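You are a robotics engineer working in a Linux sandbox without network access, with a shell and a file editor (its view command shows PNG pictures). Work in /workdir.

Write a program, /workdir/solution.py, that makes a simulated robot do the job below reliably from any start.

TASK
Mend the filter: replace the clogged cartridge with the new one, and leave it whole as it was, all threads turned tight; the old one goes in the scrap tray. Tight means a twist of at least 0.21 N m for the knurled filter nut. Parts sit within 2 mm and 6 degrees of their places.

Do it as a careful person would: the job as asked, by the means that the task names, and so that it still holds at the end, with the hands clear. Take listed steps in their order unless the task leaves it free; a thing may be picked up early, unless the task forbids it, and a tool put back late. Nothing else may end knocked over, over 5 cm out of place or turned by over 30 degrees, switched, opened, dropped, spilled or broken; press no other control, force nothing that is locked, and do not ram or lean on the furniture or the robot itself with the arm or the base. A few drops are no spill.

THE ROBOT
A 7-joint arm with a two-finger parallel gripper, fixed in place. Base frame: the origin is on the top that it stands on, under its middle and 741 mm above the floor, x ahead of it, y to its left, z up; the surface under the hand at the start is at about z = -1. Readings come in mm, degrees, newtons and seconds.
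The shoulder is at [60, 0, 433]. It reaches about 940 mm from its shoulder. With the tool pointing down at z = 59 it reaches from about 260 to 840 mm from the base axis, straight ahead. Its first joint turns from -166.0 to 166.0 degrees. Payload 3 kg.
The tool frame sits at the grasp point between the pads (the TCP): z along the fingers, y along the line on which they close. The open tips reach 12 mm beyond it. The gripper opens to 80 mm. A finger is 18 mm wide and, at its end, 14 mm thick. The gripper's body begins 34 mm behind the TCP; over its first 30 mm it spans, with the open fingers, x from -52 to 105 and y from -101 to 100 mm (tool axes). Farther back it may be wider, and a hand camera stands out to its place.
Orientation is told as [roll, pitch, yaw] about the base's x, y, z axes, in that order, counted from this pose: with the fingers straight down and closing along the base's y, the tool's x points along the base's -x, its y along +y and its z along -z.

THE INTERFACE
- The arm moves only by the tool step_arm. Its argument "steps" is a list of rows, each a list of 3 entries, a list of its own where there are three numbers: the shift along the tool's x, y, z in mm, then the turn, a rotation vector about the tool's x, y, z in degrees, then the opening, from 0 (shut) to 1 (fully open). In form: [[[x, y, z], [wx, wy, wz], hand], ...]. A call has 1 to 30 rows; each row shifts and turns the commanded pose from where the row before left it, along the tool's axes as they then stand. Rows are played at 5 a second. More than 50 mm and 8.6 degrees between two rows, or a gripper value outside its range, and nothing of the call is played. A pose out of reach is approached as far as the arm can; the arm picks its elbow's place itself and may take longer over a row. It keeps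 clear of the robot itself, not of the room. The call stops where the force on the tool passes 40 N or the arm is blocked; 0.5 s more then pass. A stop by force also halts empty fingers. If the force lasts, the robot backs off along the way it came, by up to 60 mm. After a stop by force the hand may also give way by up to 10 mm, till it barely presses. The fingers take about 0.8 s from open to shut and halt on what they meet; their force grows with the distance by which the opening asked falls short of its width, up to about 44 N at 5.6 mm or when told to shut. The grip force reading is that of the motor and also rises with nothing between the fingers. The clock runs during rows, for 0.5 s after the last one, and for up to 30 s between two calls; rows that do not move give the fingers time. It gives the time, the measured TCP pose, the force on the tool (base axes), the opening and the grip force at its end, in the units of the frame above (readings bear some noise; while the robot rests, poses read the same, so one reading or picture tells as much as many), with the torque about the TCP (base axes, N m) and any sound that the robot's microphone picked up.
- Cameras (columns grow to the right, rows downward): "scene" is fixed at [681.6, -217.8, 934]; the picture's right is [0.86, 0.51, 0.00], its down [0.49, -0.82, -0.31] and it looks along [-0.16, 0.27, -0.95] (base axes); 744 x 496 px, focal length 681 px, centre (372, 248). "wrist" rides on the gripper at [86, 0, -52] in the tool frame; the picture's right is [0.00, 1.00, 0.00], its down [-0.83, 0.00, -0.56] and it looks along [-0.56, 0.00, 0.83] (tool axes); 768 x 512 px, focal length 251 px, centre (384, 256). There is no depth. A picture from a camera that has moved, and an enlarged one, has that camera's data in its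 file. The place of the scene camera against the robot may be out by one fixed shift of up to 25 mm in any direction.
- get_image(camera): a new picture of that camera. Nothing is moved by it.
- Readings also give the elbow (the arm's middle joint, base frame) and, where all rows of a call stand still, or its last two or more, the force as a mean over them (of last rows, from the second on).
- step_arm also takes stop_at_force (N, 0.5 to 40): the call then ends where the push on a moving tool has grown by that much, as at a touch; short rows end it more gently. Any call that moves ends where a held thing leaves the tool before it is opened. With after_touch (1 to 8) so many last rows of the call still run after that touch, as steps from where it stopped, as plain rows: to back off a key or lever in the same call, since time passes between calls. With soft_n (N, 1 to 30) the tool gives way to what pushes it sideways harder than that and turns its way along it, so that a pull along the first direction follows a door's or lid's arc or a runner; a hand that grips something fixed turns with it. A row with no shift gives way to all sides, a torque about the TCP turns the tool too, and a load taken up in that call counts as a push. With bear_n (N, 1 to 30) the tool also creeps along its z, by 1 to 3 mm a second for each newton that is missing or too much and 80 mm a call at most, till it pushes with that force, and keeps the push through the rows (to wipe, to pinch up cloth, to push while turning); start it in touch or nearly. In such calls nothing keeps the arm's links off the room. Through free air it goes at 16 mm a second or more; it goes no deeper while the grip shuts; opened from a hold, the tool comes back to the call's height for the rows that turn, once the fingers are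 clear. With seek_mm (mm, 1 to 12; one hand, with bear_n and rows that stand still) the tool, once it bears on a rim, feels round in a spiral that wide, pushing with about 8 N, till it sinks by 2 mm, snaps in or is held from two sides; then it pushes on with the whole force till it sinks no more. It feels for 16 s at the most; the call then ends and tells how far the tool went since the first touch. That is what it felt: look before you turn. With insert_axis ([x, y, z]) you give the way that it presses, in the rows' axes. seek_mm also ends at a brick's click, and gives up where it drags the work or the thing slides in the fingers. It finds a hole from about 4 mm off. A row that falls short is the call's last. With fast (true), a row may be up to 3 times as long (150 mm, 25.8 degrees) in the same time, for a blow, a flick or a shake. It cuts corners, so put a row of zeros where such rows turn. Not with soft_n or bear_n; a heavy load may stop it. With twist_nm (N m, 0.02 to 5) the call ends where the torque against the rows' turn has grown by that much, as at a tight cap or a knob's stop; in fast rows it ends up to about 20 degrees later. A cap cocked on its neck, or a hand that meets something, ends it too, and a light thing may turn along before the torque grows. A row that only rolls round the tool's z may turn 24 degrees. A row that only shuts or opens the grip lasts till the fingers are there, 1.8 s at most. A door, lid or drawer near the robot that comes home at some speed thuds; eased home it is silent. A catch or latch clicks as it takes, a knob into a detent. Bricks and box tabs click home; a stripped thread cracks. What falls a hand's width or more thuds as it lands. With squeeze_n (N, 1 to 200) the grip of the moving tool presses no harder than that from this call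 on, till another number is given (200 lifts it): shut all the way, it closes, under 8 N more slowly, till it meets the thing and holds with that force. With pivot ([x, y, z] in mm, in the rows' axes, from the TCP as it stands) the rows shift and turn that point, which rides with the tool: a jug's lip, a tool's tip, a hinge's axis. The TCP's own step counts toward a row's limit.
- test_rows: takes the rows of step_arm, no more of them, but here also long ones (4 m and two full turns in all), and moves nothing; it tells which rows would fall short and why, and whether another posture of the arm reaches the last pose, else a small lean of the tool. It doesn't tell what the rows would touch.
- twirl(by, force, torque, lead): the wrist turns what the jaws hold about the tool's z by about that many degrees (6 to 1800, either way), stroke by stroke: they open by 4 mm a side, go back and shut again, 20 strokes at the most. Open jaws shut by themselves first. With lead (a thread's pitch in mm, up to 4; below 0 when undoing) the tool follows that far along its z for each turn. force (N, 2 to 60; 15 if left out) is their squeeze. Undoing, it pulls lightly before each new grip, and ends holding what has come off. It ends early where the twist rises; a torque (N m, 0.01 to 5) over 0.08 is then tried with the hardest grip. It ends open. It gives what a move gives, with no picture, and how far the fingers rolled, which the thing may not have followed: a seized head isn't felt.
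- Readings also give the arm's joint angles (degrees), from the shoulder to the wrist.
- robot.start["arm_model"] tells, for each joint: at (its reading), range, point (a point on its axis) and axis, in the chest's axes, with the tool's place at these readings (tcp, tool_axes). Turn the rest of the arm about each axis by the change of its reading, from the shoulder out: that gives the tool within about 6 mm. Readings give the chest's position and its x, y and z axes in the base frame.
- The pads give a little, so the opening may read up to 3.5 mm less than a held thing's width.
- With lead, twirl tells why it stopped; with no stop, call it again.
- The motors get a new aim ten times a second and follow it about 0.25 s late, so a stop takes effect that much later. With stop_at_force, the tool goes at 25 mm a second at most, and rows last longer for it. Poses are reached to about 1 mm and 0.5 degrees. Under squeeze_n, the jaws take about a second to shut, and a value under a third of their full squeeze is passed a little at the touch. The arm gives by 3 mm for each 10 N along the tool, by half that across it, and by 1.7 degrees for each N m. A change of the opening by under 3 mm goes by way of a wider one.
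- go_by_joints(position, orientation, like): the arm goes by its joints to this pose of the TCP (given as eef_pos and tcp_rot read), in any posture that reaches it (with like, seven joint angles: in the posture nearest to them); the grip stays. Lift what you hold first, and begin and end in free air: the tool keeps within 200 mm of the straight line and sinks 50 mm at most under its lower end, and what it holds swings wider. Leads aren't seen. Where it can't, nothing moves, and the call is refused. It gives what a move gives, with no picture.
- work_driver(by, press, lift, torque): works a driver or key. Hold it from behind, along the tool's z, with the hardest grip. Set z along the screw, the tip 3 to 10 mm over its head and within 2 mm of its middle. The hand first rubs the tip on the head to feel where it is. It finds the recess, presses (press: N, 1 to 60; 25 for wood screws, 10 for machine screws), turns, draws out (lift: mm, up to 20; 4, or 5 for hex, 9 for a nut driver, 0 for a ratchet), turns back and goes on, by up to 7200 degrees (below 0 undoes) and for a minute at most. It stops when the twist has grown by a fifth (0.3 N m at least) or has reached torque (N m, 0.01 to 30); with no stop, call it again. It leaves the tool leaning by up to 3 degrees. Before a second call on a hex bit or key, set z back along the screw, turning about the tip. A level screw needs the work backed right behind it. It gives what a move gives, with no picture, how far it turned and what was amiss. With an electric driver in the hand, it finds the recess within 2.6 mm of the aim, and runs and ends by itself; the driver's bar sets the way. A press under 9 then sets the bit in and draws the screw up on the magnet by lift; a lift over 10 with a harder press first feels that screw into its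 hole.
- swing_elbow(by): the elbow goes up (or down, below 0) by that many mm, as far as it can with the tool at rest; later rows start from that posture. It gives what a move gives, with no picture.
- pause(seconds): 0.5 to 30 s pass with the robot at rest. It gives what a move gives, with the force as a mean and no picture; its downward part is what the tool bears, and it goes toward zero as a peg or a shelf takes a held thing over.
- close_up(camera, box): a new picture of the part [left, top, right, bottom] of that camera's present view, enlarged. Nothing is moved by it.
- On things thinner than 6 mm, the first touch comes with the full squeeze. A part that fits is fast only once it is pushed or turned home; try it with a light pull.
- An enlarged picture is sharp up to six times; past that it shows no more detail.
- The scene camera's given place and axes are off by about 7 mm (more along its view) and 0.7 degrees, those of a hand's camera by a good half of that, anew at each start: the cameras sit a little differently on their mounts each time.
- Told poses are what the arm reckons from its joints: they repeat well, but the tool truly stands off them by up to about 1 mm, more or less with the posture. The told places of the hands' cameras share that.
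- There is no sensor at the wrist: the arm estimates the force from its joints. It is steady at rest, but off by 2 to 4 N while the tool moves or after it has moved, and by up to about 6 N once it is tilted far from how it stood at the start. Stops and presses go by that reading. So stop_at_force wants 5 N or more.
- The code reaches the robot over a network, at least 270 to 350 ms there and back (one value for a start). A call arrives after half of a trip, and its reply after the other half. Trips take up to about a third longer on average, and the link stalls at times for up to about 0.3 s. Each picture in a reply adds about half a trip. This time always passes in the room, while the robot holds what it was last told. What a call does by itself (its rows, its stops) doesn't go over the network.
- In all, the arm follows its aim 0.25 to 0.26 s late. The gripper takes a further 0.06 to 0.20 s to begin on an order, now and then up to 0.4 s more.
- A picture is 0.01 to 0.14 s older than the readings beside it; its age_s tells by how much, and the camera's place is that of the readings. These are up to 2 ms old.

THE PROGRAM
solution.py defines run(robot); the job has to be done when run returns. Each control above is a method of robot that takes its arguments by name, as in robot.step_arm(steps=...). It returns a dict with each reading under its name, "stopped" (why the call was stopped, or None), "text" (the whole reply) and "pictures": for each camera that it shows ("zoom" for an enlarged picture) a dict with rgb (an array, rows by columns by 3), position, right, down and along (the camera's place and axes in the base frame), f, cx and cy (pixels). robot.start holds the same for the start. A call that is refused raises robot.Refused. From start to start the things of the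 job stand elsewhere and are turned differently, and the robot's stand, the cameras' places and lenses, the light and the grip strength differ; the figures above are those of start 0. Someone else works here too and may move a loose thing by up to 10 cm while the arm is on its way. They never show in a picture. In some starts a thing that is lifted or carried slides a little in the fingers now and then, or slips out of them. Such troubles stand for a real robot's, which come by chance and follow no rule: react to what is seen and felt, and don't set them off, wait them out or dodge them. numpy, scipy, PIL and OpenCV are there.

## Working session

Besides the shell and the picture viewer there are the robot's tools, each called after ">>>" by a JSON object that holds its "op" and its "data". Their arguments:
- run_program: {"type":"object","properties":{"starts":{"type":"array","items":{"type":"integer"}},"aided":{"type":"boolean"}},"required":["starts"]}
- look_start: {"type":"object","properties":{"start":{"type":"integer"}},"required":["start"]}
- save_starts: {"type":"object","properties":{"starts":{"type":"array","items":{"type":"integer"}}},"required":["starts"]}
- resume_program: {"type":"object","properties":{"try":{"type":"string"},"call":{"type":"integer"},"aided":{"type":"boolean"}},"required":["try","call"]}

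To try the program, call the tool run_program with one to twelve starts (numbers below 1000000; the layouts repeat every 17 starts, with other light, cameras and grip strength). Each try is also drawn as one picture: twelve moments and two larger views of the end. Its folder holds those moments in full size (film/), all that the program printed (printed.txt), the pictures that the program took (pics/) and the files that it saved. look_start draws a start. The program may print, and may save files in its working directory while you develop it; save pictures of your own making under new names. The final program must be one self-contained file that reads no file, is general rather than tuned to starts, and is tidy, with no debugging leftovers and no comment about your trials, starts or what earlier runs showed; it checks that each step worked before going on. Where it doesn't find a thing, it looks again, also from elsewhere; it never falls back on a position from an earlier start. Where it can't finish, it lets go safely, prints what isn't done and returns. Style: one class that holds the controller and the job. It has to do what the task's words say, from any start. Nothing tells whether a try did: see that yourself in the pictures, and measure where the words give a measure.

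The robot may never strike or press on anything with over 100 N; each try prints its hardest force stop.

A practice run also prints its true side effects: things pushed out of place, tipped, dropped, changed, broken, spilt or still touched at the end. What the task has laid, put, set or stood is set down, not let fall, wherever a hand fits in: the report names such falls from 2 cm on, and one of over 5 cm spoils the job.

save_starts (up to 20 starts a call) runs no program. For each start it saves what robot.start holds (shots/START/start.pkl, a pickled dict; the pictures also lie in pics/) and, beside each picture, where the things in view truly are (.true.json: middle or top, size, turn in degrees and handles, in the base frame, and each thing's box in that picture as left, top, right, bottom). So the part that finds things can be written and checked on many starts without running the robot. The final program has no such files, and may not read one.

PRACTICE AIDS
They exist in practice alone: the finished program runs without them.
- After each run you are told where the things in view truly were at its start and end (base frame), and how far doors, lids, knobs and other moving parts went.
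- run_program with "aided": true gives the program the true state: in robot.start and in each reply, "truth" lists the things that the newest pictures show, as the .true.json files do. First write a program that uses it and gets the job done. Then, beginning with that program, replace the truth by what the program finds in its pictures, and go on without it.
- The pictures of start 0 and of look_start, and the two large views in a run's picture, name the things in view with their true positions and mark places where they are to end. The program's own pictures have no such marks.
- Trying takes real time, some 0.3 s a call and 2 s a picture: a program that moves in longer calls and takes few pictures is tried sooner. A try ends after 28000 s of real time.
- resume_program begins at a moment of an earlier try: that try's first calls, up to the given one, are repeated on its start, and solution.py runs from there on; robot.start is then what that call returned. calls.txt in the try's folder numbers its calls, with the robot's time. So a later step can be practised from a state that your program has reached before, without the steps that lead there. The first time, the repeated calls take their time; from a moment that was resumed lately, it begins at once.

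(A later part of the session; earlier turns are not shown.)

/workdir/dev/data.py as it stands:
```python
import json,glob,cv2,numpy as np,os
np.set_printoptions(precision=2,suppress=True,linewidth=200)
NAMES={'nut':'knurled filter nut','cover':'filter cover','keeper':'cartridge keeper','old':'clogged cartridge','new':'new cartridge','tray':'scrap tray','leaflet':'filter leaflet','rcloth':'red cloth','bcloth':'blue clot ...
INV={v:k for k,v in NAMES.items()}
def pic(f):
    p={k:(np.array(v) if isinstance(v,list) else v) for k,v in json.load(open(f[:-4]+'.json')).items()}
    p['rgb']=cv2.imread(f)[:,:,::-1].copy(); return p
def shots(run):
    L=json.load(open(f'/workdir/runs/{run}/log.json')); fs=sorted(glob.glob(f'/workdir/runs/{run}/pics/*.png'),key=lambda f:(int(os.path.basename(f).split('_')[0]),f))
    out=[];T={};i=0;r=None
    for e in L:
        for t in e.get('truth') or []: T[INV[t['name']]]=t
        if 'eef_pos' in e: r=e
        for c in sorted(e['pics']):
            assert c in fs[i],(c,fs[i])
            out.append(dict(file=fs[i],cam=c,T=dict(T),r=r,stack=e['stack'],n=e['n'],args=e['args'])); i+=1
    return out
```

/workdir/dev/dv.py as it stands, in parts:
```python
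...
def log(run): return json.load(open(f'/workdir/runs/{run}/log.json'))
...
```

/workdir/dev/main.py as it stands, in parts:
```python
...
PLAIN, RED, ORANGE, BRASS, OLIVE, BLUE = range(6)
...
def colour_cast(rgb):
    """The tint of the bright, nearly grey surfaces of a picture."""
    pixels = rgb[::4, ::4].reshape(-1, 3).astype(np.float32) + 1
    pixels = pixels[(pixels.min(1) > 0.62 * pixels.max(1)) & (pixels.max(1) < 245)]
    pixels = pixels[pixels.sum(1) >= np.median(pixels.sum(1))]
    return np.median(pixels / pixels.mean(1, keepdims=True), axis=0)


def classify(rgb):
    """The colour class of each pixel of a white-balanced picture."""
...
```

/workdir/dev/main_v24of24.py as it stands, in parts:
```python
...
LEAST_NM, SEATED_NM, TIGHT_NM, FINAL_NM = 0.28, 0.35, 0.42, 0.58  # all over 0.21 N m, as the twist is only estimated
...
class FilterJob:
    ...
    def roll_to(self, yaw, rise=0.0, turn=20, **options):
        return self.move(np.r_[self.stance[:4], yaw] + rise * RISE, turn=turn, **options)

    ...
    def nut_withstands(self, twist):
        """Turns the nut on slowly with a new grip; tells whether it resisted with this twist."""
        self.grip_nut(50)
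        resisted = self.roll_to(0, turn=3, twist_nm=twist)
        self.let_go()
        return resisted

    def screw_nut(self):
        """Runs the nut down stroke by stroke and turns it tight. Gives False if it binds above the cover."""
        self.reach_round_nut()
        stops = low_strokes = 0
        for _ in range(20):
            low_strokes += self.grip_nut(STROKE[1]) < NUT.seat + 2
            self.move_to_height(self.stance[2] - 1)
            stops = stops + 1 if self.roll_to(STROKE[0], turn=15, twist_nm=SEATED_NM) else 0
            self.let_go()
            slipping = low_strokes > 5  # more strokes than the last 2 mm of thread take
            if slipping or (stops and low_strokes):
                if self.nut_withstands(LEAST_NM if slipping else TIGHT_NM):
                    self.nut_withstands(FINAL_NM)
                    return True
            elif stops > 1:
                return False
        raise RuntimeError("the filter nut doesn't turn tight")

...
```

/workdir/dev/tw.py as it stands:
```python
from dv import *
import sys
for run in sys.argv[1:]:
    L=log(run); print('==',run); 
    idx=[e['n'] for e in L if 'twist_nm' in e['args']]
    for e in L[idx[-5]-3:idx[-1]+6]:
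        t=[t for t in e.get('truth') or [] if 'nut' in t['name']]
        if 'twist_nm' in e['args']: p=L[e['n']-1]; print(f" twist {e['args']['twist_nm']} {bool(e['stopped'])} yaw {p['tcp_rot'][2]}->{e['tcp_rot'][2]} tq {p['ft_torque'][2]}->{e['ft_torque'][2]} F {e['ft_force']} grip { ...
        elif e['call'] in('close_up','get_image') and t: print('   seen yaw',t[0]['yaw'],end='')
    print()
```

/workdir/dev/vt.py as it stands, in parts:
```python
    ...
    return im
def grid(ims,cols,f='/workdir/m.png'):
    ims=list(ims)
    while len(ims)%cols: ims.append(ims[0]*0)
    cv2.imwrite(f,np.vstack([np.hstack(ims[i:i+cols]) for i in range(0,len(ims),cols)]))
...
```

>>> {"op": "resume_program", "data": {"try": "021_start41", "call": 422, "aided": true}}

```text
start 41: the program ran to its end; ended at 726 s after 0 calls; force stops 1, the hardest at 40 N; side effects: wf nut is still touched; picture: runs/024_start41/film.png
truly, at the start (base frame, mm): new cartridge middle [650.0, -128.0, 22.0], turned -166.0 degrees; filter cover middle [660.0, -11.0, 61.0], turned 0.0 degrees; knurled filter nut middle [660.0, -11.0, 106.0], turned 0.0 degrees; scrap tray top [510.0, -1.0, 3.0], turned 180.0 degrees; red cloth middle [291.0, -97.0, 16.0], its own corners [[352.0, -107.0, -1.0], [280.0, -168.0, 1.0], [243.0, -73.0, -1.0], [242.0, -95.0, 59.0]], 20% lying open; scrap tray middle [510.0, -1.0, 10.0], turned 0.0 degrees; blue cloth middle [291.0, 78.0, 15.0], its own corners [[288.0, 133.0, -1.0], [258.0, 89.0, -1.0], [294.0, -2.0, 1.0], [362.0, 84.0, 0.0]], 24% lying open
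truly, at the end (base frame, mm): filter cover middle [660.0, -11.0, 61.0], turned 0.0 degrees; knurled filter nut middle [660.0, -11.0, 106.0], turned -76.0 degrees; clogged cartridge middle [510.0, 0.0, 26.0], turned -8.0 degrees; scrap tray top [510.0, -1.0, 3.0], turned 180.0 degrees; scrap tray middle [510.0, -1.0, 10.0], turned 0.0 degrees; filter leaflet middle [630.0, 222.0, 131.0], turned 14.0 degrees; red cloth middle [291.0, -97.0, 16.0], its own corners [[352.0, -107.0, -1.0], [280.0, -168.0, 1.0], [243.0, -73.0, -1.0], [242.0, -95.0, 59.0]], 20% lying open; blue cloth middle [291.0, 78.0, 15.0], its own corners [[288.0, 133.0, -1.0], [258.0, 89.0, -1.0], [294.0, -2.0, 1.0], [362.0, 84.0, 0.0]], 24% lying open
{'eef_pos': [659.6, -10.3, 113.7], 'tcp_rot': [0.1, -0.2, 0.2], 'ft_force': [-2.8, -0.6, -1.0], 'ft_torque': [0.55, -0.07, 0.04], 'width': 28.7, 'stopped': None, 'joint angles': [-14.2, 40.2, 12.4, 113.4, -16.9, 27.9, 10.2]}
```

```bash
cd /workdir/dev && python3 - <<'E'
from dv import *
import glob,os
out=[]
for d in sorted(glob.glob('/workdir/runs/01[69]_*')+glob.glob('/workdir/runs/022*')):
    run=os.path.basename(d)
    for e in log(run):
        if 'ft_force' in e and e['call']=='step_arm':
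            out.append((np.linalg.norm(e['ft_force']),run,e['n'],e['ft_force'],e['args'],e['stack'][:4]))
out.sort(key=lambda x:-x[0])
for o in out[:25]: print(round(o[0]),*o[1:])
E
python3 tw.py 022_start41 019_start22
```

```text
11 016_start16 84 [9.8, -5.9, 1.0] {} ['move', 'roll_to', 'unscrew_nut', 'set_aside']
11 016_start13 279 [-8.5, -5.0, 5.8] {} ['move', 'move_to_height', 'screw_nut', 'fit']
11 016_start3 78 [7.8, -7.9, 0.7] {} ['move', 'roll_to', 'unscrew_nut', 'set_aside']
11 016_start16 90 [8.1, -7.5, 0.9] {} ['move', 'roll_to', 'unscrew_nut', 'set_aside']
11 016_start4 266 [9.4, 3.7, -4.3] {} ['move', 'roll_to', 'fit', 'persist']
11 016_start3 84 [5.1, -9.3, 1.7] {} ['move', 'roll_to', 'unscrew_nut', 'set_aside']
10 016_start13 287 [-9.8, -1.9, 2.7] {'twist_nm': 0.35} ['move', 'roll_to', 'screw_nut', 'fit']
10 016_start13 301 [-8.9, -3.5, 3.6] {'twist_nm': 0.35} ['move', 'roll_to', 'screw_nut', 'fit']
10 016_start13 286 [-7.8, -3.9, 5.1] {} ['move', 'move_to_height', 'screw_nut', 'fit']
10 016_start3 72 [7.3, -6.9, 0.4] {} ['move', 'roll_to', 'unscrew_nut', 'set_aside']
10 016_start9 332 [-6.7, -5.2, 5.1] {} ['move', 'move_to_height', 'screw_nut', 'fit']
10 016_start3 310 [0.3, -9.8, 1.3] {'twist_nm': 0.35} ['move', 'roll_to', 'screw_nut', 'fit']
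10 019_start24 244 [7.8, -1.1, -5.5] {} ['move', 'roll_to', 'fit', 'persist']
9 016_start9 325 [-7.6, -2.2, 5.0] {} ['move', 'move_to_height', 'screw_nut', 'fit']
9 016_start16 247 [7.6, 2.6, -4.8] {} ['move', 'roll_to', 'fit', 'persist']
9 016_start3 275 [-2.5, -8.5, 2.6] {'twist_nm': 0.35} ['move', 'roll_to', 'screw_nut', 'fit']
9 016_start13 258 [-7.1, -1.4, 5.7] {} ['move', 'move_to_height', 'screw_nut', 'fit']
9 016_start13 307 [-6.4, -3.7, 5.4] {} ['move', 'move_to_height', 'screw_nut', 'fit']
9 016_start13 60 [-5.7, -5.7, 4.3] {} ['move', 'roll_to', 'unscrew_nut', 'set_aside']
9 016_start13 84 [-7.0, -3.3, 4.2] {} ['move', 'roll_to', 'unscrew_nut', 'set_aside']
9 019_start20 248 [5.9, 4.4, -4.6] {} ['move', 'roll_to', 'fit', 'persist']
9 016_start3 66 [2.9, -7.9, 2.0] {} ['move', 'roll_to', 'unscrew_nut', 'set_aside']
9 016_start9 269 [-6.0, -2.8, 5.5] {} ['move', 'move_to_height', 'screw_nut', 'fit']
9 016_start12 374 [7.0, 5.0, -0.2] {'twist_nm': 0.35} ['move', 'roll_to', 'screw_nut', 'fit']
8 016_start13 300 [-6.5, -3.3, 4.3] {} ['move', 'move_to_height', 'screw_nut', 'fit']
== 022_start41
 twist 0.35 True yaw 124.8->46.9 tq -0.13->-0.32 F [1.3, -1.3, 0.9] grip 35.5 nut -45.0
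   seen yaw -45.0 twist 0.42 False yaw 50.6->0.3 tq -0.22->-0.39 F [-1.2, -2.3, 0.6] grip 35.9 nut -46.0
   seen yaw -46.0 twist 0.35 True yaw 124.7->83.2 tq -0.32->-0.26 F [-0.8, -2.8, -1.4] grip 35.9 nut -46.0
   seen yaw -46.0 twist 0.42 True yaw 50.1->27.1 tq -0.01->-0.42 F [-1.0, -0.6, -0.7] grip 36.5 nut -46.0
   seen yaw -46.0 twist 0.58 False yaw 50.1->-0.1 tq -0.02->-0.3 F [1.0, -0.4, -2.2] grip 36.1 nut -47.0
   seen yaw -47.0
== 019_start22
 twist 0.35 False yaw 124.9->-100.1 tq -0.07->-0.03 F [4.3, -1.7, 0.4] grip 34.3 nut -146.0
   seen yaw -146.0 twist 0.35 False yaw 124.8->-100.1 tq 0.07->-0.2 F [3.5, -1.8, -0.3] grip 33.6 nut -11.0
   seen yaw -11.0 twist 0.35 True yaw 124.7->52.8 tq 0.13->-0.11 F [1.2, -1.5, 0.4] grip 33.9 nut -77.0
   seen yaw -77.0 twist 0.42 True yaw 50.2->26.3 tq -0.14->0.02 F [1.5, 0.0, -1.5] grip 34.0 nut -77.0
   seen yaw -77.0 twist 0.58 False yaw 50.1->0.1 tq -0.11->-0.12 F [0.7, -0.6, -0.2] grip 34.0 nut -78.0
   seen yaw -78.0
```

```bash
cd /workdir && cat solution.py && cmp dev/main.py dev/main_v24of24.py && echo main-intact
```

```text
def run(robot):
    s=robot.start
    print({k:s[k] for k in ('eef_pos','tcp_rot','ft_force','ft_torque','width','stopped','joint angles')})
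main-intact
```

>>> {"op": "resume_program", "data": {"try": "021_start41", "call": 410, "aided": true}}

```text
start 41: the program ran to its end; ended at 704 s after 0 calls; force stops 1, the hardest at 40 N; side effects: wf nut is still touched; picture: runs/025_start41/film.png
truly, at the start (base frame, mm): new cartridge middle [650.0, -128.0, 22.0], turned -166.0 degrees; filter cover middle [660.0, -11.0, 61.0], turned 0.0 degrees; knurled filter nut middle [660.0, -11.0, 106.0], turned 0.0 degrees; scrap tray top [510.0, -1.0, 3.0], turned 180.0 degrees; red cloth middle [291.0, -97.0, 16.0], its own corners [[352.0, -107.0, -1.0], [280.0, -168.0, 1.0], [243.0, -73.0, -1.0], [242.0, -95.0, 59.0]], 20% lying open; scrap tray middle [510.0, -1.0, 10.0], turned 0.0 degrees; blue cloth middle [291.0, 78.0, 15.0], its own corners [[288.0, 133.0, -1.0], [258.0, 89.0, -1.0], [294.0, -2.0, 1.0], [362.0, 84.0, 0.0]], 24% lying open
truly, at the end (base frame, mm): filter cover middle [660.0, -11.0, 61.0], turned 0.0 degrees; knurled filter nut middle [660.0, -11.0, 106.0], turned -75.0 degrees; clogged cartridge middle [510.0, 0.0, 26.0], turned -8.0 degrees; scrap tray top [510.0, -1.0, 3.0], turned 180.0 degrees; scrap tray middle [510.0, -1.0, 10.0], turned 0.0 degrees; filter leaflet middle [630.0, 222.0, 131.0], turned 14.0 degrees; red cloth middle [291.0, -97.0, 16.0], its own corners [[352.0, -107.0, -1.0], [280.0, -168.0, 1.0], [243.0, -73.0, -1.0], [242.0, -95.0, 59.0]], 20% lying open; blue cloth middle [291.0, 78.0, 15.0], its own corners [[288.0, 133.0, -1.0], [258.0, 89.0, -1.0], [294.0, -2.0, 1.0], [362.0, 84.0, 0.0]], 24% lying open
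{'eef_pos': [660.6, -12.1, 114.4], 'tcp_rot': [0.1, 0.1, 111.0], 'ft_force': [-0.9, -1.2, 1.1], 'ft_torque': [0.11, 0.27, -0.23], 'width': 29.1, 'stopped': 'stopped in row 3: the force on the tool passed its limit at 40 N (the readings are from after the stop); the commanded pose is now the measured one', 'joint angles': [-35.1, 46.9, 33.3, 110.7, -43.6, 35.8, -84.2]}
```

```bash
cd /workdir/dev && python3 - <<'E'
s=open('main.py').read()
a='''        resisted = self.roll_to(0, turn=3, twist_nm=twist)
'''
b='''        resisted = self.roll_to(0, turn=3, twist_nm=twist) and "torque" in self.reading["stopped"]
'''
assert s.count(a)==1; s=s.replace(a,b)
a='''                if self.nut_withstands(LEAST_NM if slipping else TIGHT_NM):
'''
b='''                if any(self.nut_withstands(LEAST_NM if slipping else TIGHT_NM) for _ in range(3)):
'''
assert s.count(a)==1; s=s.replace(a,b)
open('main.py','w').write(s)
E
python3 - <<'E'
from dv import *
import glob,os,collections,re
c=collections.Counter()
for d in glob.glob('/workdir/runs/0*/log.json'):
    for e in json.load(open(d)):
        if 'twist_nm' in e.get('args',{}) and e.get('stopped'): c[re.sub(r'\d+','N',e['stopped'])[:90]]+=1
print(c)
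E
cp main.py ../solution.py && diff main_v24of24.py ../solution.py; awk 'length>120' ../solution.py | wc -l
```

```text
Counter({'stopped in row N: the torque grew by the amount asked; the commanded pose is now the measu': 81})
1201c1201
<         resisted = self.roll_to(0, turn=3, twist_nm=twist)
---
>         resisted = self.roll_to(0, turn=3, twist_nm=twist) and "torque" in self.reading["stopped"]
1216c1216
<                 if self.nut_withstands(LEAST_NM if slipping else TIGHT_NM):
---
>                 if any(self.nut_withstands(LEAST_NM if slipping else TIGHT_NM) for _ in range(3)):
0
```

>>> {"op": "run_program", "data": {"starts": [102,103,104,105,106,107,108,109,110,111,112,113], "aided": false}}

```text
start 102: the program ran to its end; ended at 803 s after 490 calls; force stops 0; side effects: none; picture: runs/026_start102/film.png
truly, at the start (base frame, mm): new cartridge middle [553.0, -78.0, 22.0], turned 94.0 degrees; filter cover middle [610.0, 39.0, 61.0], turned 0.0 degrees; knurled filter nut middle [610.0, 39.0, 106.0], turned 0.0 degrees; scrap tray top [460.0, 49.0, 3.0], turned 180.0 degrees; blue cloth middle [241.0, 128.0, 15.0], its own corners [[238.0, 183.0, -1.0], [208.0, 139.0, -1.0], [244.0, 48.0, 1.0], [312.0, 134.0, 0.0]], 24% lying open; filter leaflet middle [648.0, 293.0, 131.0], turned -16.0 degrees; scrap tray middle [460.0, 49.0, 10.0], turned 0.0 degrees
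truly, at the end (base frame, mm): filter cover middle [610.0, 39.0, 61.0], turned 0.0 degrees; knurled filter nut middle [610.0, 39.0, 106.0], turned 138.0 degrees; clogged cartridge middle [461.0, 49.0, 26.0], turned 0.0 degrees; scrap tray top [460.0, 49.0, 3.0], turned 180.0 degrees; scrap tray middle [460.0, 49.0, 10.0], turned 0.0 degrees; filter leaflet middle [648.0, 293.0, 131.0], turned -16.0 degrees; blue cloth middle [241.0, 128.0, 15.0], its own corners [[238.0, 183.0, -1.0], [208.0, 139.0, -1.0], [244.0, 48.0, 1.0], [312.0, 134.0, 0.0]], 24% lying open; red cloth middle [241.0, -47.0, 16.0], its own corners [[302.0, -57.0, -1.0], [230.0, -118.0, 1.0], [193.0, -23.0, -1.0], [191.0, -45.0, 59.0]], 20% lying open
Trying again: the filter nut slipped out of the fingers.
Trying again: the filter nut slipped out of the fingers.
The filter is mended.

start 103: the program ran to its end; ended at 586 s after 357 calls; force stops 0; side effects: none; picture: runs/026_start103/film.png
truly, at the start (base frame, mm): new cartridge middle [721.0, -91.0, 22.0], turned 3.0 degrees; filter cover middle [660.0, 39.0, 61.0], turned 0.0 degrees; knurled filter nut middle [660.0, 39.0, 106.0], turned 0.0 degrees; scrap tray top [510.0, 49.0, 3.0], turned 180.0 degrees; red cloth middle [291.0, -48.0, 16.0], its own corners [[352.0, -57.0, -1.0], [280.0, -119.0, 1.0], [243.0, -23.0, -1.0], [241.0, -45.0, 59.0]], 20% lying open
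truly, at the end (base frame, mm): filter cover middle [661.0, 39.0, 61.0], turned 0.0 degrees; knurled filter nut middle [660.0, 39.0, 106.0], turned -62.0 degrees; clogged cartridge middle [510.0, 49.0, 26.0], turned 0.0 degrees; scrap tray top [510.0, 49.0, 3.0], turned 180.0 degrees; scrap tray middle [510.0, 49.0, 10.0], turned 0.0 degrees; filter leaflet middle [610.0, 283.0, 131.0], turned -5.0 degrees; blue cloth middle [291.0, 128.0, 15.0], its own corners [[288.0, 183.0, -1.0], [258.0, 139.0, -1.0], [294.0, 48.0, 1.0], [362.0, 134.0, 0.0]], 24% lying open; red cloth middle [291.0, -48.0, 16.0], its own corners [[352.0, -57.0, -1.0], [280.0, -119.0, 1.0], [243.0, -23.0, -1.0], [241.0, -45.0, 59.0]], 20% lying open
The filter is mended.

start 104: the program ran to its end; ended at 560 s after 343 calls; force stops 0; side effects: none; picture: runs/026_start104/film.png
truly, at the start (base frame, mm): new cartridge middle [490.0, -44.0, 22.0], turned 171.0 degrees; filter cover middle [610.0, -61.0, 61.0], turned 0.0 degrees; knurled filter nut middle [610.0, -61.0, 106.0], turned 0.0 degrees; scrap tray top [565.0, -165.0, 3.0], turned 130.0 degrees; filter leaflet middle [686.0, 170.0, 131.0], turned -18.0 degrees; scrap tray middle [565.0, -165.0, 10.0], turned -50.0 degrees; blue cloth middle [241.0, 28.0, 15.0], its own corners [[238.0, 83.0, -1.0], [208.0, 39.0, -1.0], [244.0, -52.0, 1.0], [312.0, 34.0, 0.0]], 24% lying open
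truly, at the end (base frame, mm): filter cover middle [610.0, -61.0, 61.0], turned 0.0 degrees; knurled filter nut middle [610.0, -61.0, 106.0], turned 91.0 degrees; clogged cartridge middle [565.0, -165.0, 26.0], turned 30.0 degrees; scrap tray top [565.0, -165.0, 3.0], turned 130.0 degrees; scrap tray middle [565.0, -165.0, 10.0], turned -50.0 degrees; filter leaflet middle [686.0, 170.0, 131.0], turned -18.0 degrees
The filter is mended.

start 105: the program ran to its end; ended at 590 s after 355 calls; force stops 0; side effects: none; picture: runs/026_start105/film.png
truly, at the start (base frame, mm): new cartridge middle [682.0, -107.0, 22.0], turned 48.0 degrees; filter cover middle [660.0, -11.0, 61.0], turned 0.0 degrees; knurled filter nut middle [660.0, -11.0, 106.0], turned 0.0 degrees; scrap tray top [526.0, -175.0, 3.0], turned 1.0 degrees; scrap tray middle [526.0, -175.0, 10.0], turned -179.0 degrees; red cloth middle [291.0, -98.0, 16.0], its own corners [[352.0, -107.0, -1.0], [280.0, -169.0, 1.0], [243.0, -73.0, -1.0], [241.0, -95.0, 59.0]], 20% lying open; blue cloth middle [291.0, 78.0, 15.0], its own corners [[288.0, 133.0, -1.0], [258.0, 89.0, -1.0], [294.0, -2.0, 1.0], [362.0, 84.0, 0.0]], 24% lying open
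truly, at the end (base frame, mm): filter cover middle [660.0, -11.0, 61.0], turned 0.0 degrees; knurled filter nut middle [660.0, -11.0, 106.0], turned -89.0 degrees; clogged cartridge middle [527.0, -175.0, 26.0], turned 0.0 degrees; scrap tray top [526.0, -175.0, 3.0], turned 1.0 degrees; scrap tray middle [526.0, -175.0, 10.0], turned -179.0 degrees; red cloth middle [291.0, -98.0, 16.0], its own corners [[352.0, -107.0, -1.0], [280.0, -169.0, 1.0], [243.0, -73.0, -1.0], [241.0, -95.0, 59.0]], 20% lying open
The filter is mended.

start 106: the program ran to its end; ended at 571 s after 348 calls; force stops 0; side effects: none; picture: runs/026_start106/film.png
truly, at the start (base frame, mm): new cartridge middle [563.0, -100.0, 22.0], turned -125.0 degrees; filter cover middle [610.0, 39.0, 61.0], turned 0.0 degrees; knurled filter nut middle [610.0, 39.0, 106.0], turned 0.0 degrees; scrap tray top [436.0, -68.0, 3.0], turned -49.0 degrees; filter leaflet middle [649.0, 218.0, 131.0], turned 12.0 degrees
truly, at the end (base frame, mm): filter cover middle [611.0, 39.0, 61.0], turned 0.0 degrees; knurled filter nut middle [610.0, 39.0, 106.0], turned -62.0 degrees; clogged cartridge middle [435.0, -67.0, 26.0], turned 0.0 degrees; scrap tray top [436.0, -68.0, 3.0], turned -49.0 degrees; scrap tray middle [436.0, -68.0, 10.0], turned 131.0 degrees; red cloth middle [241.0, -47.0, 16.0], its own corners [[302.0, -57.0, -1.0], [230.0, -118.0, 1.0], [193.0, -23.0, -1.0], [191.0, -45.0, 59.0]], 20% lying open; filter leaflet middle [649.0, 218.0, 131.0], turned 12.0 degrees; blue cloth middle [241.0, 128.0, 15.0], its own corners [[238.0, 183.0, -1.0], [208.0, 139.0, -1.0], [244.0, 48.0, 1.0], [312.0, 134.0, 0.0]], 24% lying open
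The filter is mended.

start 107: the program ran to its end; ended at 596 s after 355 calls; force stops 0; side effects: none; picture: runs/026_start107/film.png
truly, at the start (base frame, mm): new cartridge middle [668.0, -38.0, 22.0], turned 154.0 degrees; filter cover middle [760.0, 89.0, 61.0], turned 0.0 degrees; knurled filter nut middle [760.0, 89.0, 106.0], turned 0.0 degrees; scrap tray top [610.0, 99.0, 3.0], turned 180.0 degrees; blue cloth middle [391.0, 178.0, 15.0], its own corners [[388.0, 233.0, -1.0], [358.0, 189.0, -1.0], [394.0, 98.0, 1.0], [462.0, 184.0, 0.0]], 24% lying open; red cloth middle [391.0, 3.0, 16.0], its own corners [[452.0, -7.0, -1.0], [380.0, -68.0, 1.0], [343.0, 27.0, -1.0], [342.0, 5.0, 59.0]], 20% lying open; scrap tray middle [610.0, 99.0, 10.0], turned 0.0 degrees
truly, at the end (base frame, mm): filter cover middle [760.0, 90.0, 61.0], turned -15.0 degrees; knurled filter nut middle [760.0, 89.0, 106.0], turned -45.0 degrees; clogged cartridge middle [610.0, 100.0, 26.0], turned 60.0 degrees; scrap tray top [610.0, 99.0, 3.0], turned 180.0 degrees; scrap tray middle [610.0, 99.0, 10.0], turned 0.0 degrees; filter leaflet middle [817.0, 324.0, 131.0], turned 13.0 degrees; blue cloth middle [391.0, 178.0, 15.0], its own corners [[388.0, 233.0, -1.0], [358.0, 189.0, -1.0], [394.0, 98.0, 1.0], [462.0, 184.0, 0.0]], 24% lying open; red cloth middle [391.0, 3.0, 16.0], its own corners [[452.0, -7.0, -1.0], [380.0, -68.0, 1.0], [343.0, 27.0, -1.0], [342.0, 5.0, 59.0]], 20% lying open
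The filter is mended.

start 108: the program ran to its end; ended at 611 s after 373 calls; force stops 0; side effects: none; picture: runs/026_start108/film.png
truly, at the start (base frame, mm): new cartridge middle [475.0, -56.0, 22.0], turned -112.0 degrees; filter cover middle [660.0, 89.0, 61.0], turned 0.0 degrees; knurled filter nut middle [660.0, 89.0, 106.0], turned 0.0 degrees; scrap tray top [519.0, 74.0, 3.0], turned -20.0 degrees; scrap tray middle [519.0, 74.0, 10.0], turned 160.0 degrees; red cloth middle [291.0, 2.0, 16.0], its own corners [[352.0, -7.0, -1.0], [280.0, -69.0, 1.0], [243.0, 27.0, -1.0], [242.0, 5.0, 59.0]], 20% lying open; blue cloth middle [291.0, 178.0, 15.0], its own corners [[288.0, 233.0, -1.0], [258.0, 189.0, -1.0], [294.0, 98.0, 1.0], [362.0, 184.0, 0.0]], 24% lying open
truly, at the end (base frame, mm): filter cover middle [661.0, 89.0, 61.0], turned 15.0 degrees; knurled filter nut middle [660.0, 89.0, 106.0], turned 177.0 degrees; clogged cartridge middle [519.0, 74.0, 26.0], turned 0.0 degrees; scrap tray top [519.0, 74.0, 3.0], turned -20.0 degrees; scrap tray middle [519.0, 74.0, 10.0], turned 160.0 degrees; red cloth middle [291.0, 2.0, 16.0], its own corners [[352.0, -7.0, -1.0], [280.0, -69.0, 1.0], [243.0, 27.0, -1.0], [242.0, 5.0, 59.0]], 20% lying open; blue cloth middle [291.0, 178.0, 15.0], its own corners [[288.0, 233.0, -1.0], [258.0, 189.0, -1.0], [294.0, 98.0, 1.0], [362.0, 184.0, 0.0]], 24% lying open; filter leaflet middle [773.0, 375.0, 131.0], turned 0.0 degrees
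Trying again: the filter nut doesn't sit in the fingers as it should.
The filter is mended.

start 109: the program ran to its end; ended at 621 s after 367 calls; force stops 0; side effects: none; picture: runs/026_start109/film.png
truly, at the start (base frame, mm): new cartridge middle [650.0, -128.0, 22.0], turned -166.0 degrees; filter cover middle [660.0, -11.0, 61.0], turned 0.0 degrees; knurled filter nut middle [660.0, -11.0, 106.0], turned 0.0 degrees; scrap tray top [510.0, -1.0, 3.0], turned 180.0 degrees; blue cloth middle [291.0, 78.0, 15.0], its own corners [[288.0, 133.0, -1.0], [258.0, 89.0, -1.0], [294.0, -2.0, 1.0], [362.0, 84.0, 0.0]], 24% lying open; filter leaflet middle [630.0, 222.0, 131.0], turned 14.0 degrees
truly, at the end (base frame, mm): filter cover middle [660.0, -11.0, 61.0], turned 15.0 degrees; knurled filter nut middle [660.0, -11.0, 106.0], turned -30.0 degrees; clogged cartridge middle [511.0, -1.0, 26.0], turned -1.0 degrees; scrap tray top [510.0, -1.0, 3.0], turned 180.0 degrees; scrap tray middle [510.0, -1.0, 10.0], turned 0.0 degrees; filter leaflet middle [630.0, 222.0, 131.0], turned 14.0 degrees; blue cloth middle [291.0, 78.0, 15.0], its own corners [[288.0, 133.0, -1.0], [258.0, 89.0, -1.0], [294.0, -2.0, 1.0], [362.0, 84.0, 0.0]], 24% lying open; red cloth middle [291.0, -98.0, 16.0], its own corners [[352.0, -107.0, -1.0], [280.0, -169.0, 1.0], [243.0, -73.0, -1.0], [241.0, -95.0, 59.0]], 20% lying open
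Trying again: the filter cover slipped out of the fingers.
The filter is mended.

start 110: the program ran to its end; ended at 589 s after 367 calls; force stops 0; side effects: none; picture: runs/026_start110/film.png
truly, at the start (base frame, mm): new cartridge middle [520.0, -102.0, 22.0], turned 63.0 degrees; filter cover middle [760.0, -11.0, 61.0], turned 0.0 degrees; knurled filter nut middle [760.0, -11.0, 106.0], turned 0.0 degrees; scrap tray top [700.0, -148.0, 3.0], turned 5.0 degrees; red cloth middle [391.0, -98.0, 16.0], its own corners [[452.0, -107.0, -1.0], [380.0, -169.0, 1.0], [343.0, -73.0, -1.0], [341.0, -95.0, 59.0]], 20% lying open
truly, at the end (base frame, mm): filter cover middle [760.0, -12.0, 61.0], turned 0.0 degrees; knurled filter nut middle [760.0, -11.0, 106.0], turned -59.0 degrees; clogged cartridge middle [701.0, -148.0, 26.0], turned -2.0 degrees; scrap tray top [700.0, -149.0, 3.0], turned 5.0 degrees; scrap tray middle [700.0, -149.0, 10.0], turned -175.0 degrees
Trying again: the clogged cartridge slipped out of the fingers.
The filter is mended.

start 111: the program ran to its end; ended at 590 s after 353 calls; force stops 0; side effects: none; picture: runs/026_start111/film.png
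truly, at the start (base frame, mm): new cartridge middle [556.0, 58.0, 22.0], turned 114.0 degrees; filter cover middle [610.0, -61.0, 61.0], turned 0.0 degrees; knurled filter nut middle [610.0, -61.0, 106.0], turned 0.0 degrees; scrap tray top [528.0, -182.0, 3.0], turned 145.0 degrees; filter leaflet middle [529.0, 232.0, 131.0], turned 4.0 degrees; blue cloth middle [241.0, 28.0, 15.0], its own corners [[238.0, 83.0, -1.0], [208.0, 39.0, -1.0], [244.0, -52.0, 1.0], [312.0, 34.0, 0.0]], 24% lying open
truly, at the end (base frame, mm): filter cover middle [611.0, -61.0, 61.0], turned 0.0 degrees; knurled filter nut middle [610.0, -61.0, 106.0], turned -45.0 degrees; clogged cartridge middle [529.0, -182.0, 26.0], turned 0.0 degrees; scrap tray top [528.0, -182.0, 3.0], turned 145.0 degrees; scrap tray middle [528.0, -182.0, 10.0], turned -35.0 degrees
The filter is mended.

start 112: the program ran to its end; ended at 564 s after 341 calls; force stops 0; side effects: none; picture: runs/026_start112/film.png
truly, at the start (base frame, mm): new cartridge middle [698.0, 197.0, 22.0], turned -39.0 degrees; filter cover middle [710.0, 89.0, 61.0], turned 0.0 degrees; knurled filter nut middle [710.0, 89.0, 106.0], turned 0.0 degrees; scrap tray top [534.0, -60.0, 3.0], turned 88.0 degrees; scrap tray middle [534.0, -60.0, 10.0], turned -92.0 degrees; red cloth middle [341.0, 3.0, 16.0], its own corners [[402.0, -7.0, -1.0], [330.0, -68.0, 1.0], [293.0, 27.0, -1.0], [292.0, 5.0, 59.0]], 20% lying open
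truly, at the end (base frame, mm): filter cover middle [710.0, 89.0, 61.0], turned 0.0 degrees; knurled filter nut middle [710.0, 89.0, 106.0], turned -63.0 degrees; clogged cartridge middle [534.0, -60.0, 26.0], turned 0.0 degrees; scrap tray top [534.0, -60.0, 3.0], turned 88.0 degrees; scrap tray middle [534.0, -60.0, 10.0], turned -92.0 degrees; red cloth middle [341.0, 3.0, 16.0], its own corners [[402.0, -7.0, -1.0], [330.0, -68.0, 1.0], [293.0, 27.0, -1.0], [292.0, 5.0, 59.0]], 20% lying open
The filter is mended.

start 113: the program ran to its end; ended at 575 s after 344 calls; force stops 0; side effects: none; picture: runs/026_start113/film.png
truly, at the start (base frame, mm): new cartridge middle [683.0, -100.0, 22.0], turned -22.0 degrees; filter cover middle [710.0, -11.0, 61.0], turned 0.0 degrees; knurled filter nut middle [710.0, -11.0, 106.0], turned 0.0 degrees; scrap tray top [565.0, -38.0, 3.0], turned -42.0 degrees; red cloth middle [341.0, -98.0, 16.0], its own corners [[402.0, -107.0, -1.0], [330.0, -169.0, 1.0], [293.0, -73.0, -1.0], [291.0, -95.0, 59.0]], 20% lying open
truly, at the end (base frame, mm): filter cover middle [709.0, -11.0, 61.0], turned 0.0 degrees; knurled filter nut middle [710.0, -11.0, 106.0], turned -88.0 degrees; clogged cartridge middle [565.0, -38.0, 26.0], turned 0.0 degrees; scrap tray top [565.0, -38.0, 3.0], turned -42.0 degrees; scrap tray middle [565.0, -38.0, 10.0], turned 138.0 degrees; filter leaflet middle [591.0, 288.0, 131.0], turned 7.0 degrees; red cloth middle [341.0, -98.0, 16.0], its own corners [[402.0, -107.0, -1.0], [330.0, -169.0, 1.0], [293.0, -73.0, -1.0], [291.0, -95.0, 59.0]], 20% lying open; blue cloth middle [341.0, 78.0, 15.0], its own corners [[338.0, 133.0, -1.0], [308.0, 89.0, -1.0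], [344.0, -2.0, 1.0], [412.0, 84.0, 0.0]], 24% lying open
The filter is mended.
```

```bash
cd /workdir/dev && cat > inside.py <<'E'
import sys,glob,json,cv2,numpy as np
from main import *
ims=[]
for d in sys.argv[1:]:
    cast=colour_cast(cv2.imread(d+'/pics/000_wrist.png')[:,:,::-1])
    for f in sorted(glob.glob(d+'/pics/*_zoom.png'))[::-1]:
        im=cv2.imread(f); c=classify((im[:,:,::-1]/cast).astype(np.float32))[150:360,280:490]
        if (c==ORANGE).mean()>0.3: break
    im=cv2.convertScaleAbs(cv2.resize(im[:,128:640],(220,220)),alpha=1.15)
    cv2.putText(im,d.split('start')[1],(4,16),0,.5,(0,255,0),1); ims.append(im)
while len(ims)%6: ims.append(ims[0]*0)
cv2.imwrite('/workdir/m.png',np.vstack([np.hstack(ims[i:i+6]) for i in range(0,len(ims),6)]))
E
python3 inside.py ../runs/026_*; awk '$1>84 && $1<125 || $1>240 && $1<290 {printf "%s:%s:%s ", $1,$2,substr($4,1,1)}' ../runs/026_start108/calls.txt; echo; ls ../runs/026_start108/pics | grep png | sed 's/_zoom.png/z/;s/_wrist.png/w/' | tr '\n' ' '
```

```text
85:153.8:s 86:157.2:s 87:158.4:s 88:161.7:s 89:162.2:c 90:163.6:s 91:164.8:s 92:168.2:s 93:169.7:s 94:171.0:s 95:174.2:s 96:174.7:c 97:176.0:s 98:177.7:s 99:181.1:s 100:183.2:s 101:183.6:c 102:184.6:t 103:185.8:s 104:191.0:s 105:191.5:g 106:194.1:s 107:195.4:s 108:196.9:s 109:198.0:s 110:198.4:c 111:200.4:s 112:202.4:s 113:202.8:c 114:204.4:t 115:206.0:s 116:208.1:s 117:208.5:c 118:210.8:s 119:212.3:s 120:212.7:c 121:213.8:t 122:215.7:s 123:218.0:s 124:218.5:g 241:387.0:s 242:388.4:s 243:388.8:c 244:390.4:s 245:391.9:s 246:393.4:s 247:395.0:s 248:396.6:s 249:399.7:s 250:400.1:g 251:402.2:s 252:402.6:g 253:406.1:s 254:406.4:c 255:408.1:s 256:412.1:s 257:412.5:c 258:414.0:s 259:418.1:s 260:418.4:c 261:420.6:t 262:422.0:s 263:424.9:s 264:426.9:s 265:427.2:c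 266:428.6:s 267:430.1:s 268:431.4:s 269:431.7:c 270:433.1:s 271:436.7:s 272:437.8:s 273:438.1:c 274:439.4:s 275:441.5:s 276:441.9:c 277:445.9:s 278:447.8:s 279:449.1:s 280:450.2:s 281:450.6:c 282:452.5:s 283:454.3:s 284:457.8:s 285:458.2:c 286:459.6:s 287:461.2:s 288:462.3:s 289:466.1:s 
000_scene.png 000w 002w 004w 007w 009w 011z 014z 017z 019z 022z 024z 027w 029w 032w 034z 038z 042z 046z 051z 059z 067z 075z 083z 090z 098z 105z 112z 120z 126z 131w 136z 140z 144z 147z 152w 158z 160z 164z 168z 172w 178z 181z 183w 187z 191z 195w 201z 204w 206z 210z 213z 217z 220z 225z 227z 232z 235z 239z 242z 245z 249z 252z 256z 259z 262z 267z 271z 273z 278z 282z 289w 291w 293z 297z 300z 305z 310z 314z 317z 322z 327z 334z 342z 349z 357z 364z 372z 379z 387z 394z 401z 407z 415z 418w 
```

View /workdir/m.png

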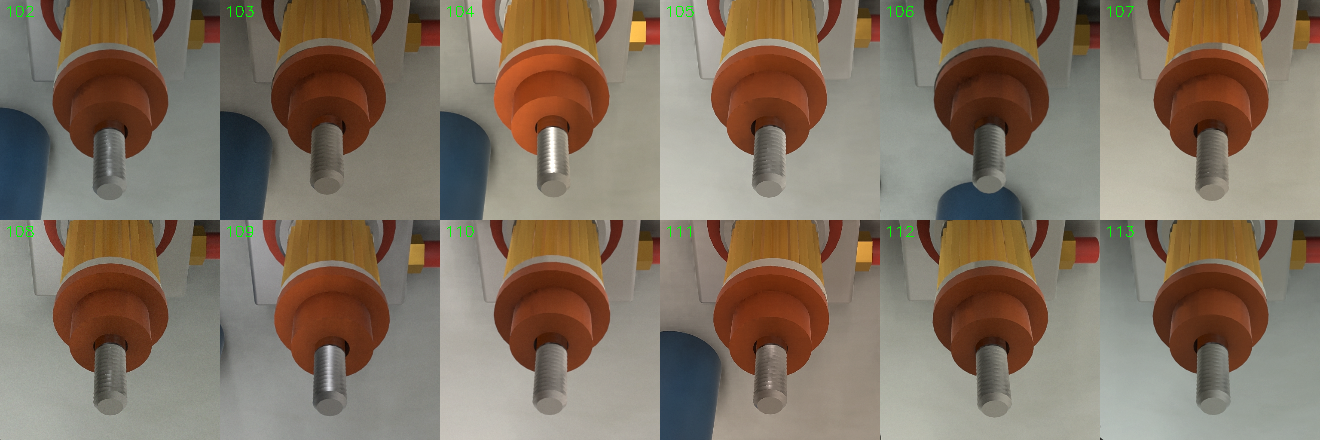

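```bash
cd /workdir && python3 -c "
import cv2,numpy as np
ims=[cv2.convertScaleAbs(cv2.resize(cv2.imread(f'runs/026_start108/pics/{n}_zoom.png'),(330,220)),alpha=1.2) for n in ('278','282','293','310')]
cv2.imwrite('m.png',np.hstack(ims))"; cmp solution.py dev/main.py && echo same; grep -n -i "truth\|open(\|start [0-9]\|runs/\|debug" solution.py | head; python3 -m pyflakes solution.py 2>&1 | head -3
```

```text
same
python3.13: No module named pyflakes
```

View /workdir/m.png

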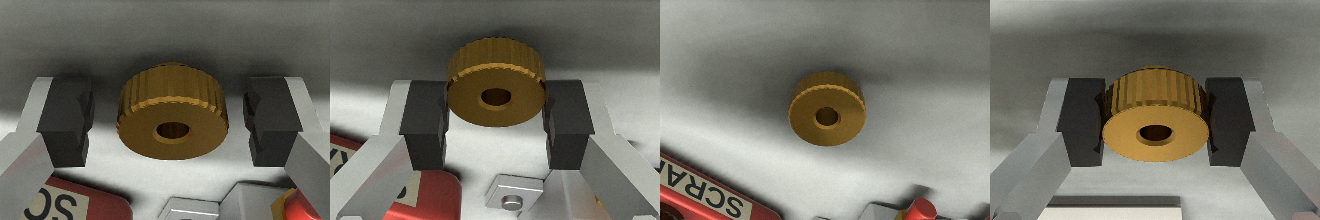

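```bash
cd /workdir/dev && python3 inside.py ../runs/020_* ../runs/021_* && grep -l slipped ../runs/02[01]_*/printed.txt | wc -l && cmp ../solution.py ../runs/026_start113/solution.py && echo final-is-the-tested-version
```

```text
5
final-is-the-tested-version
```

View /workdir/m.png

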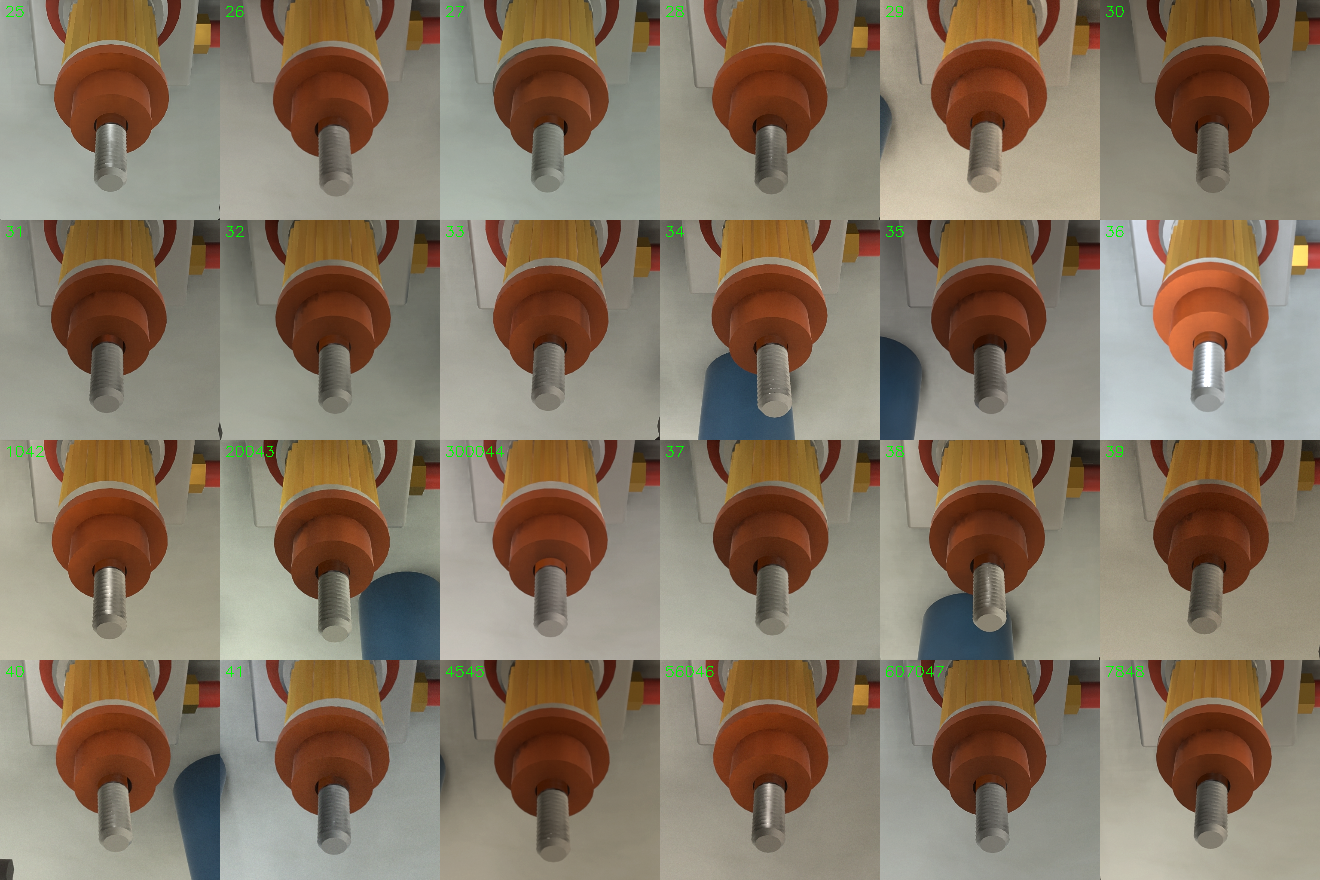

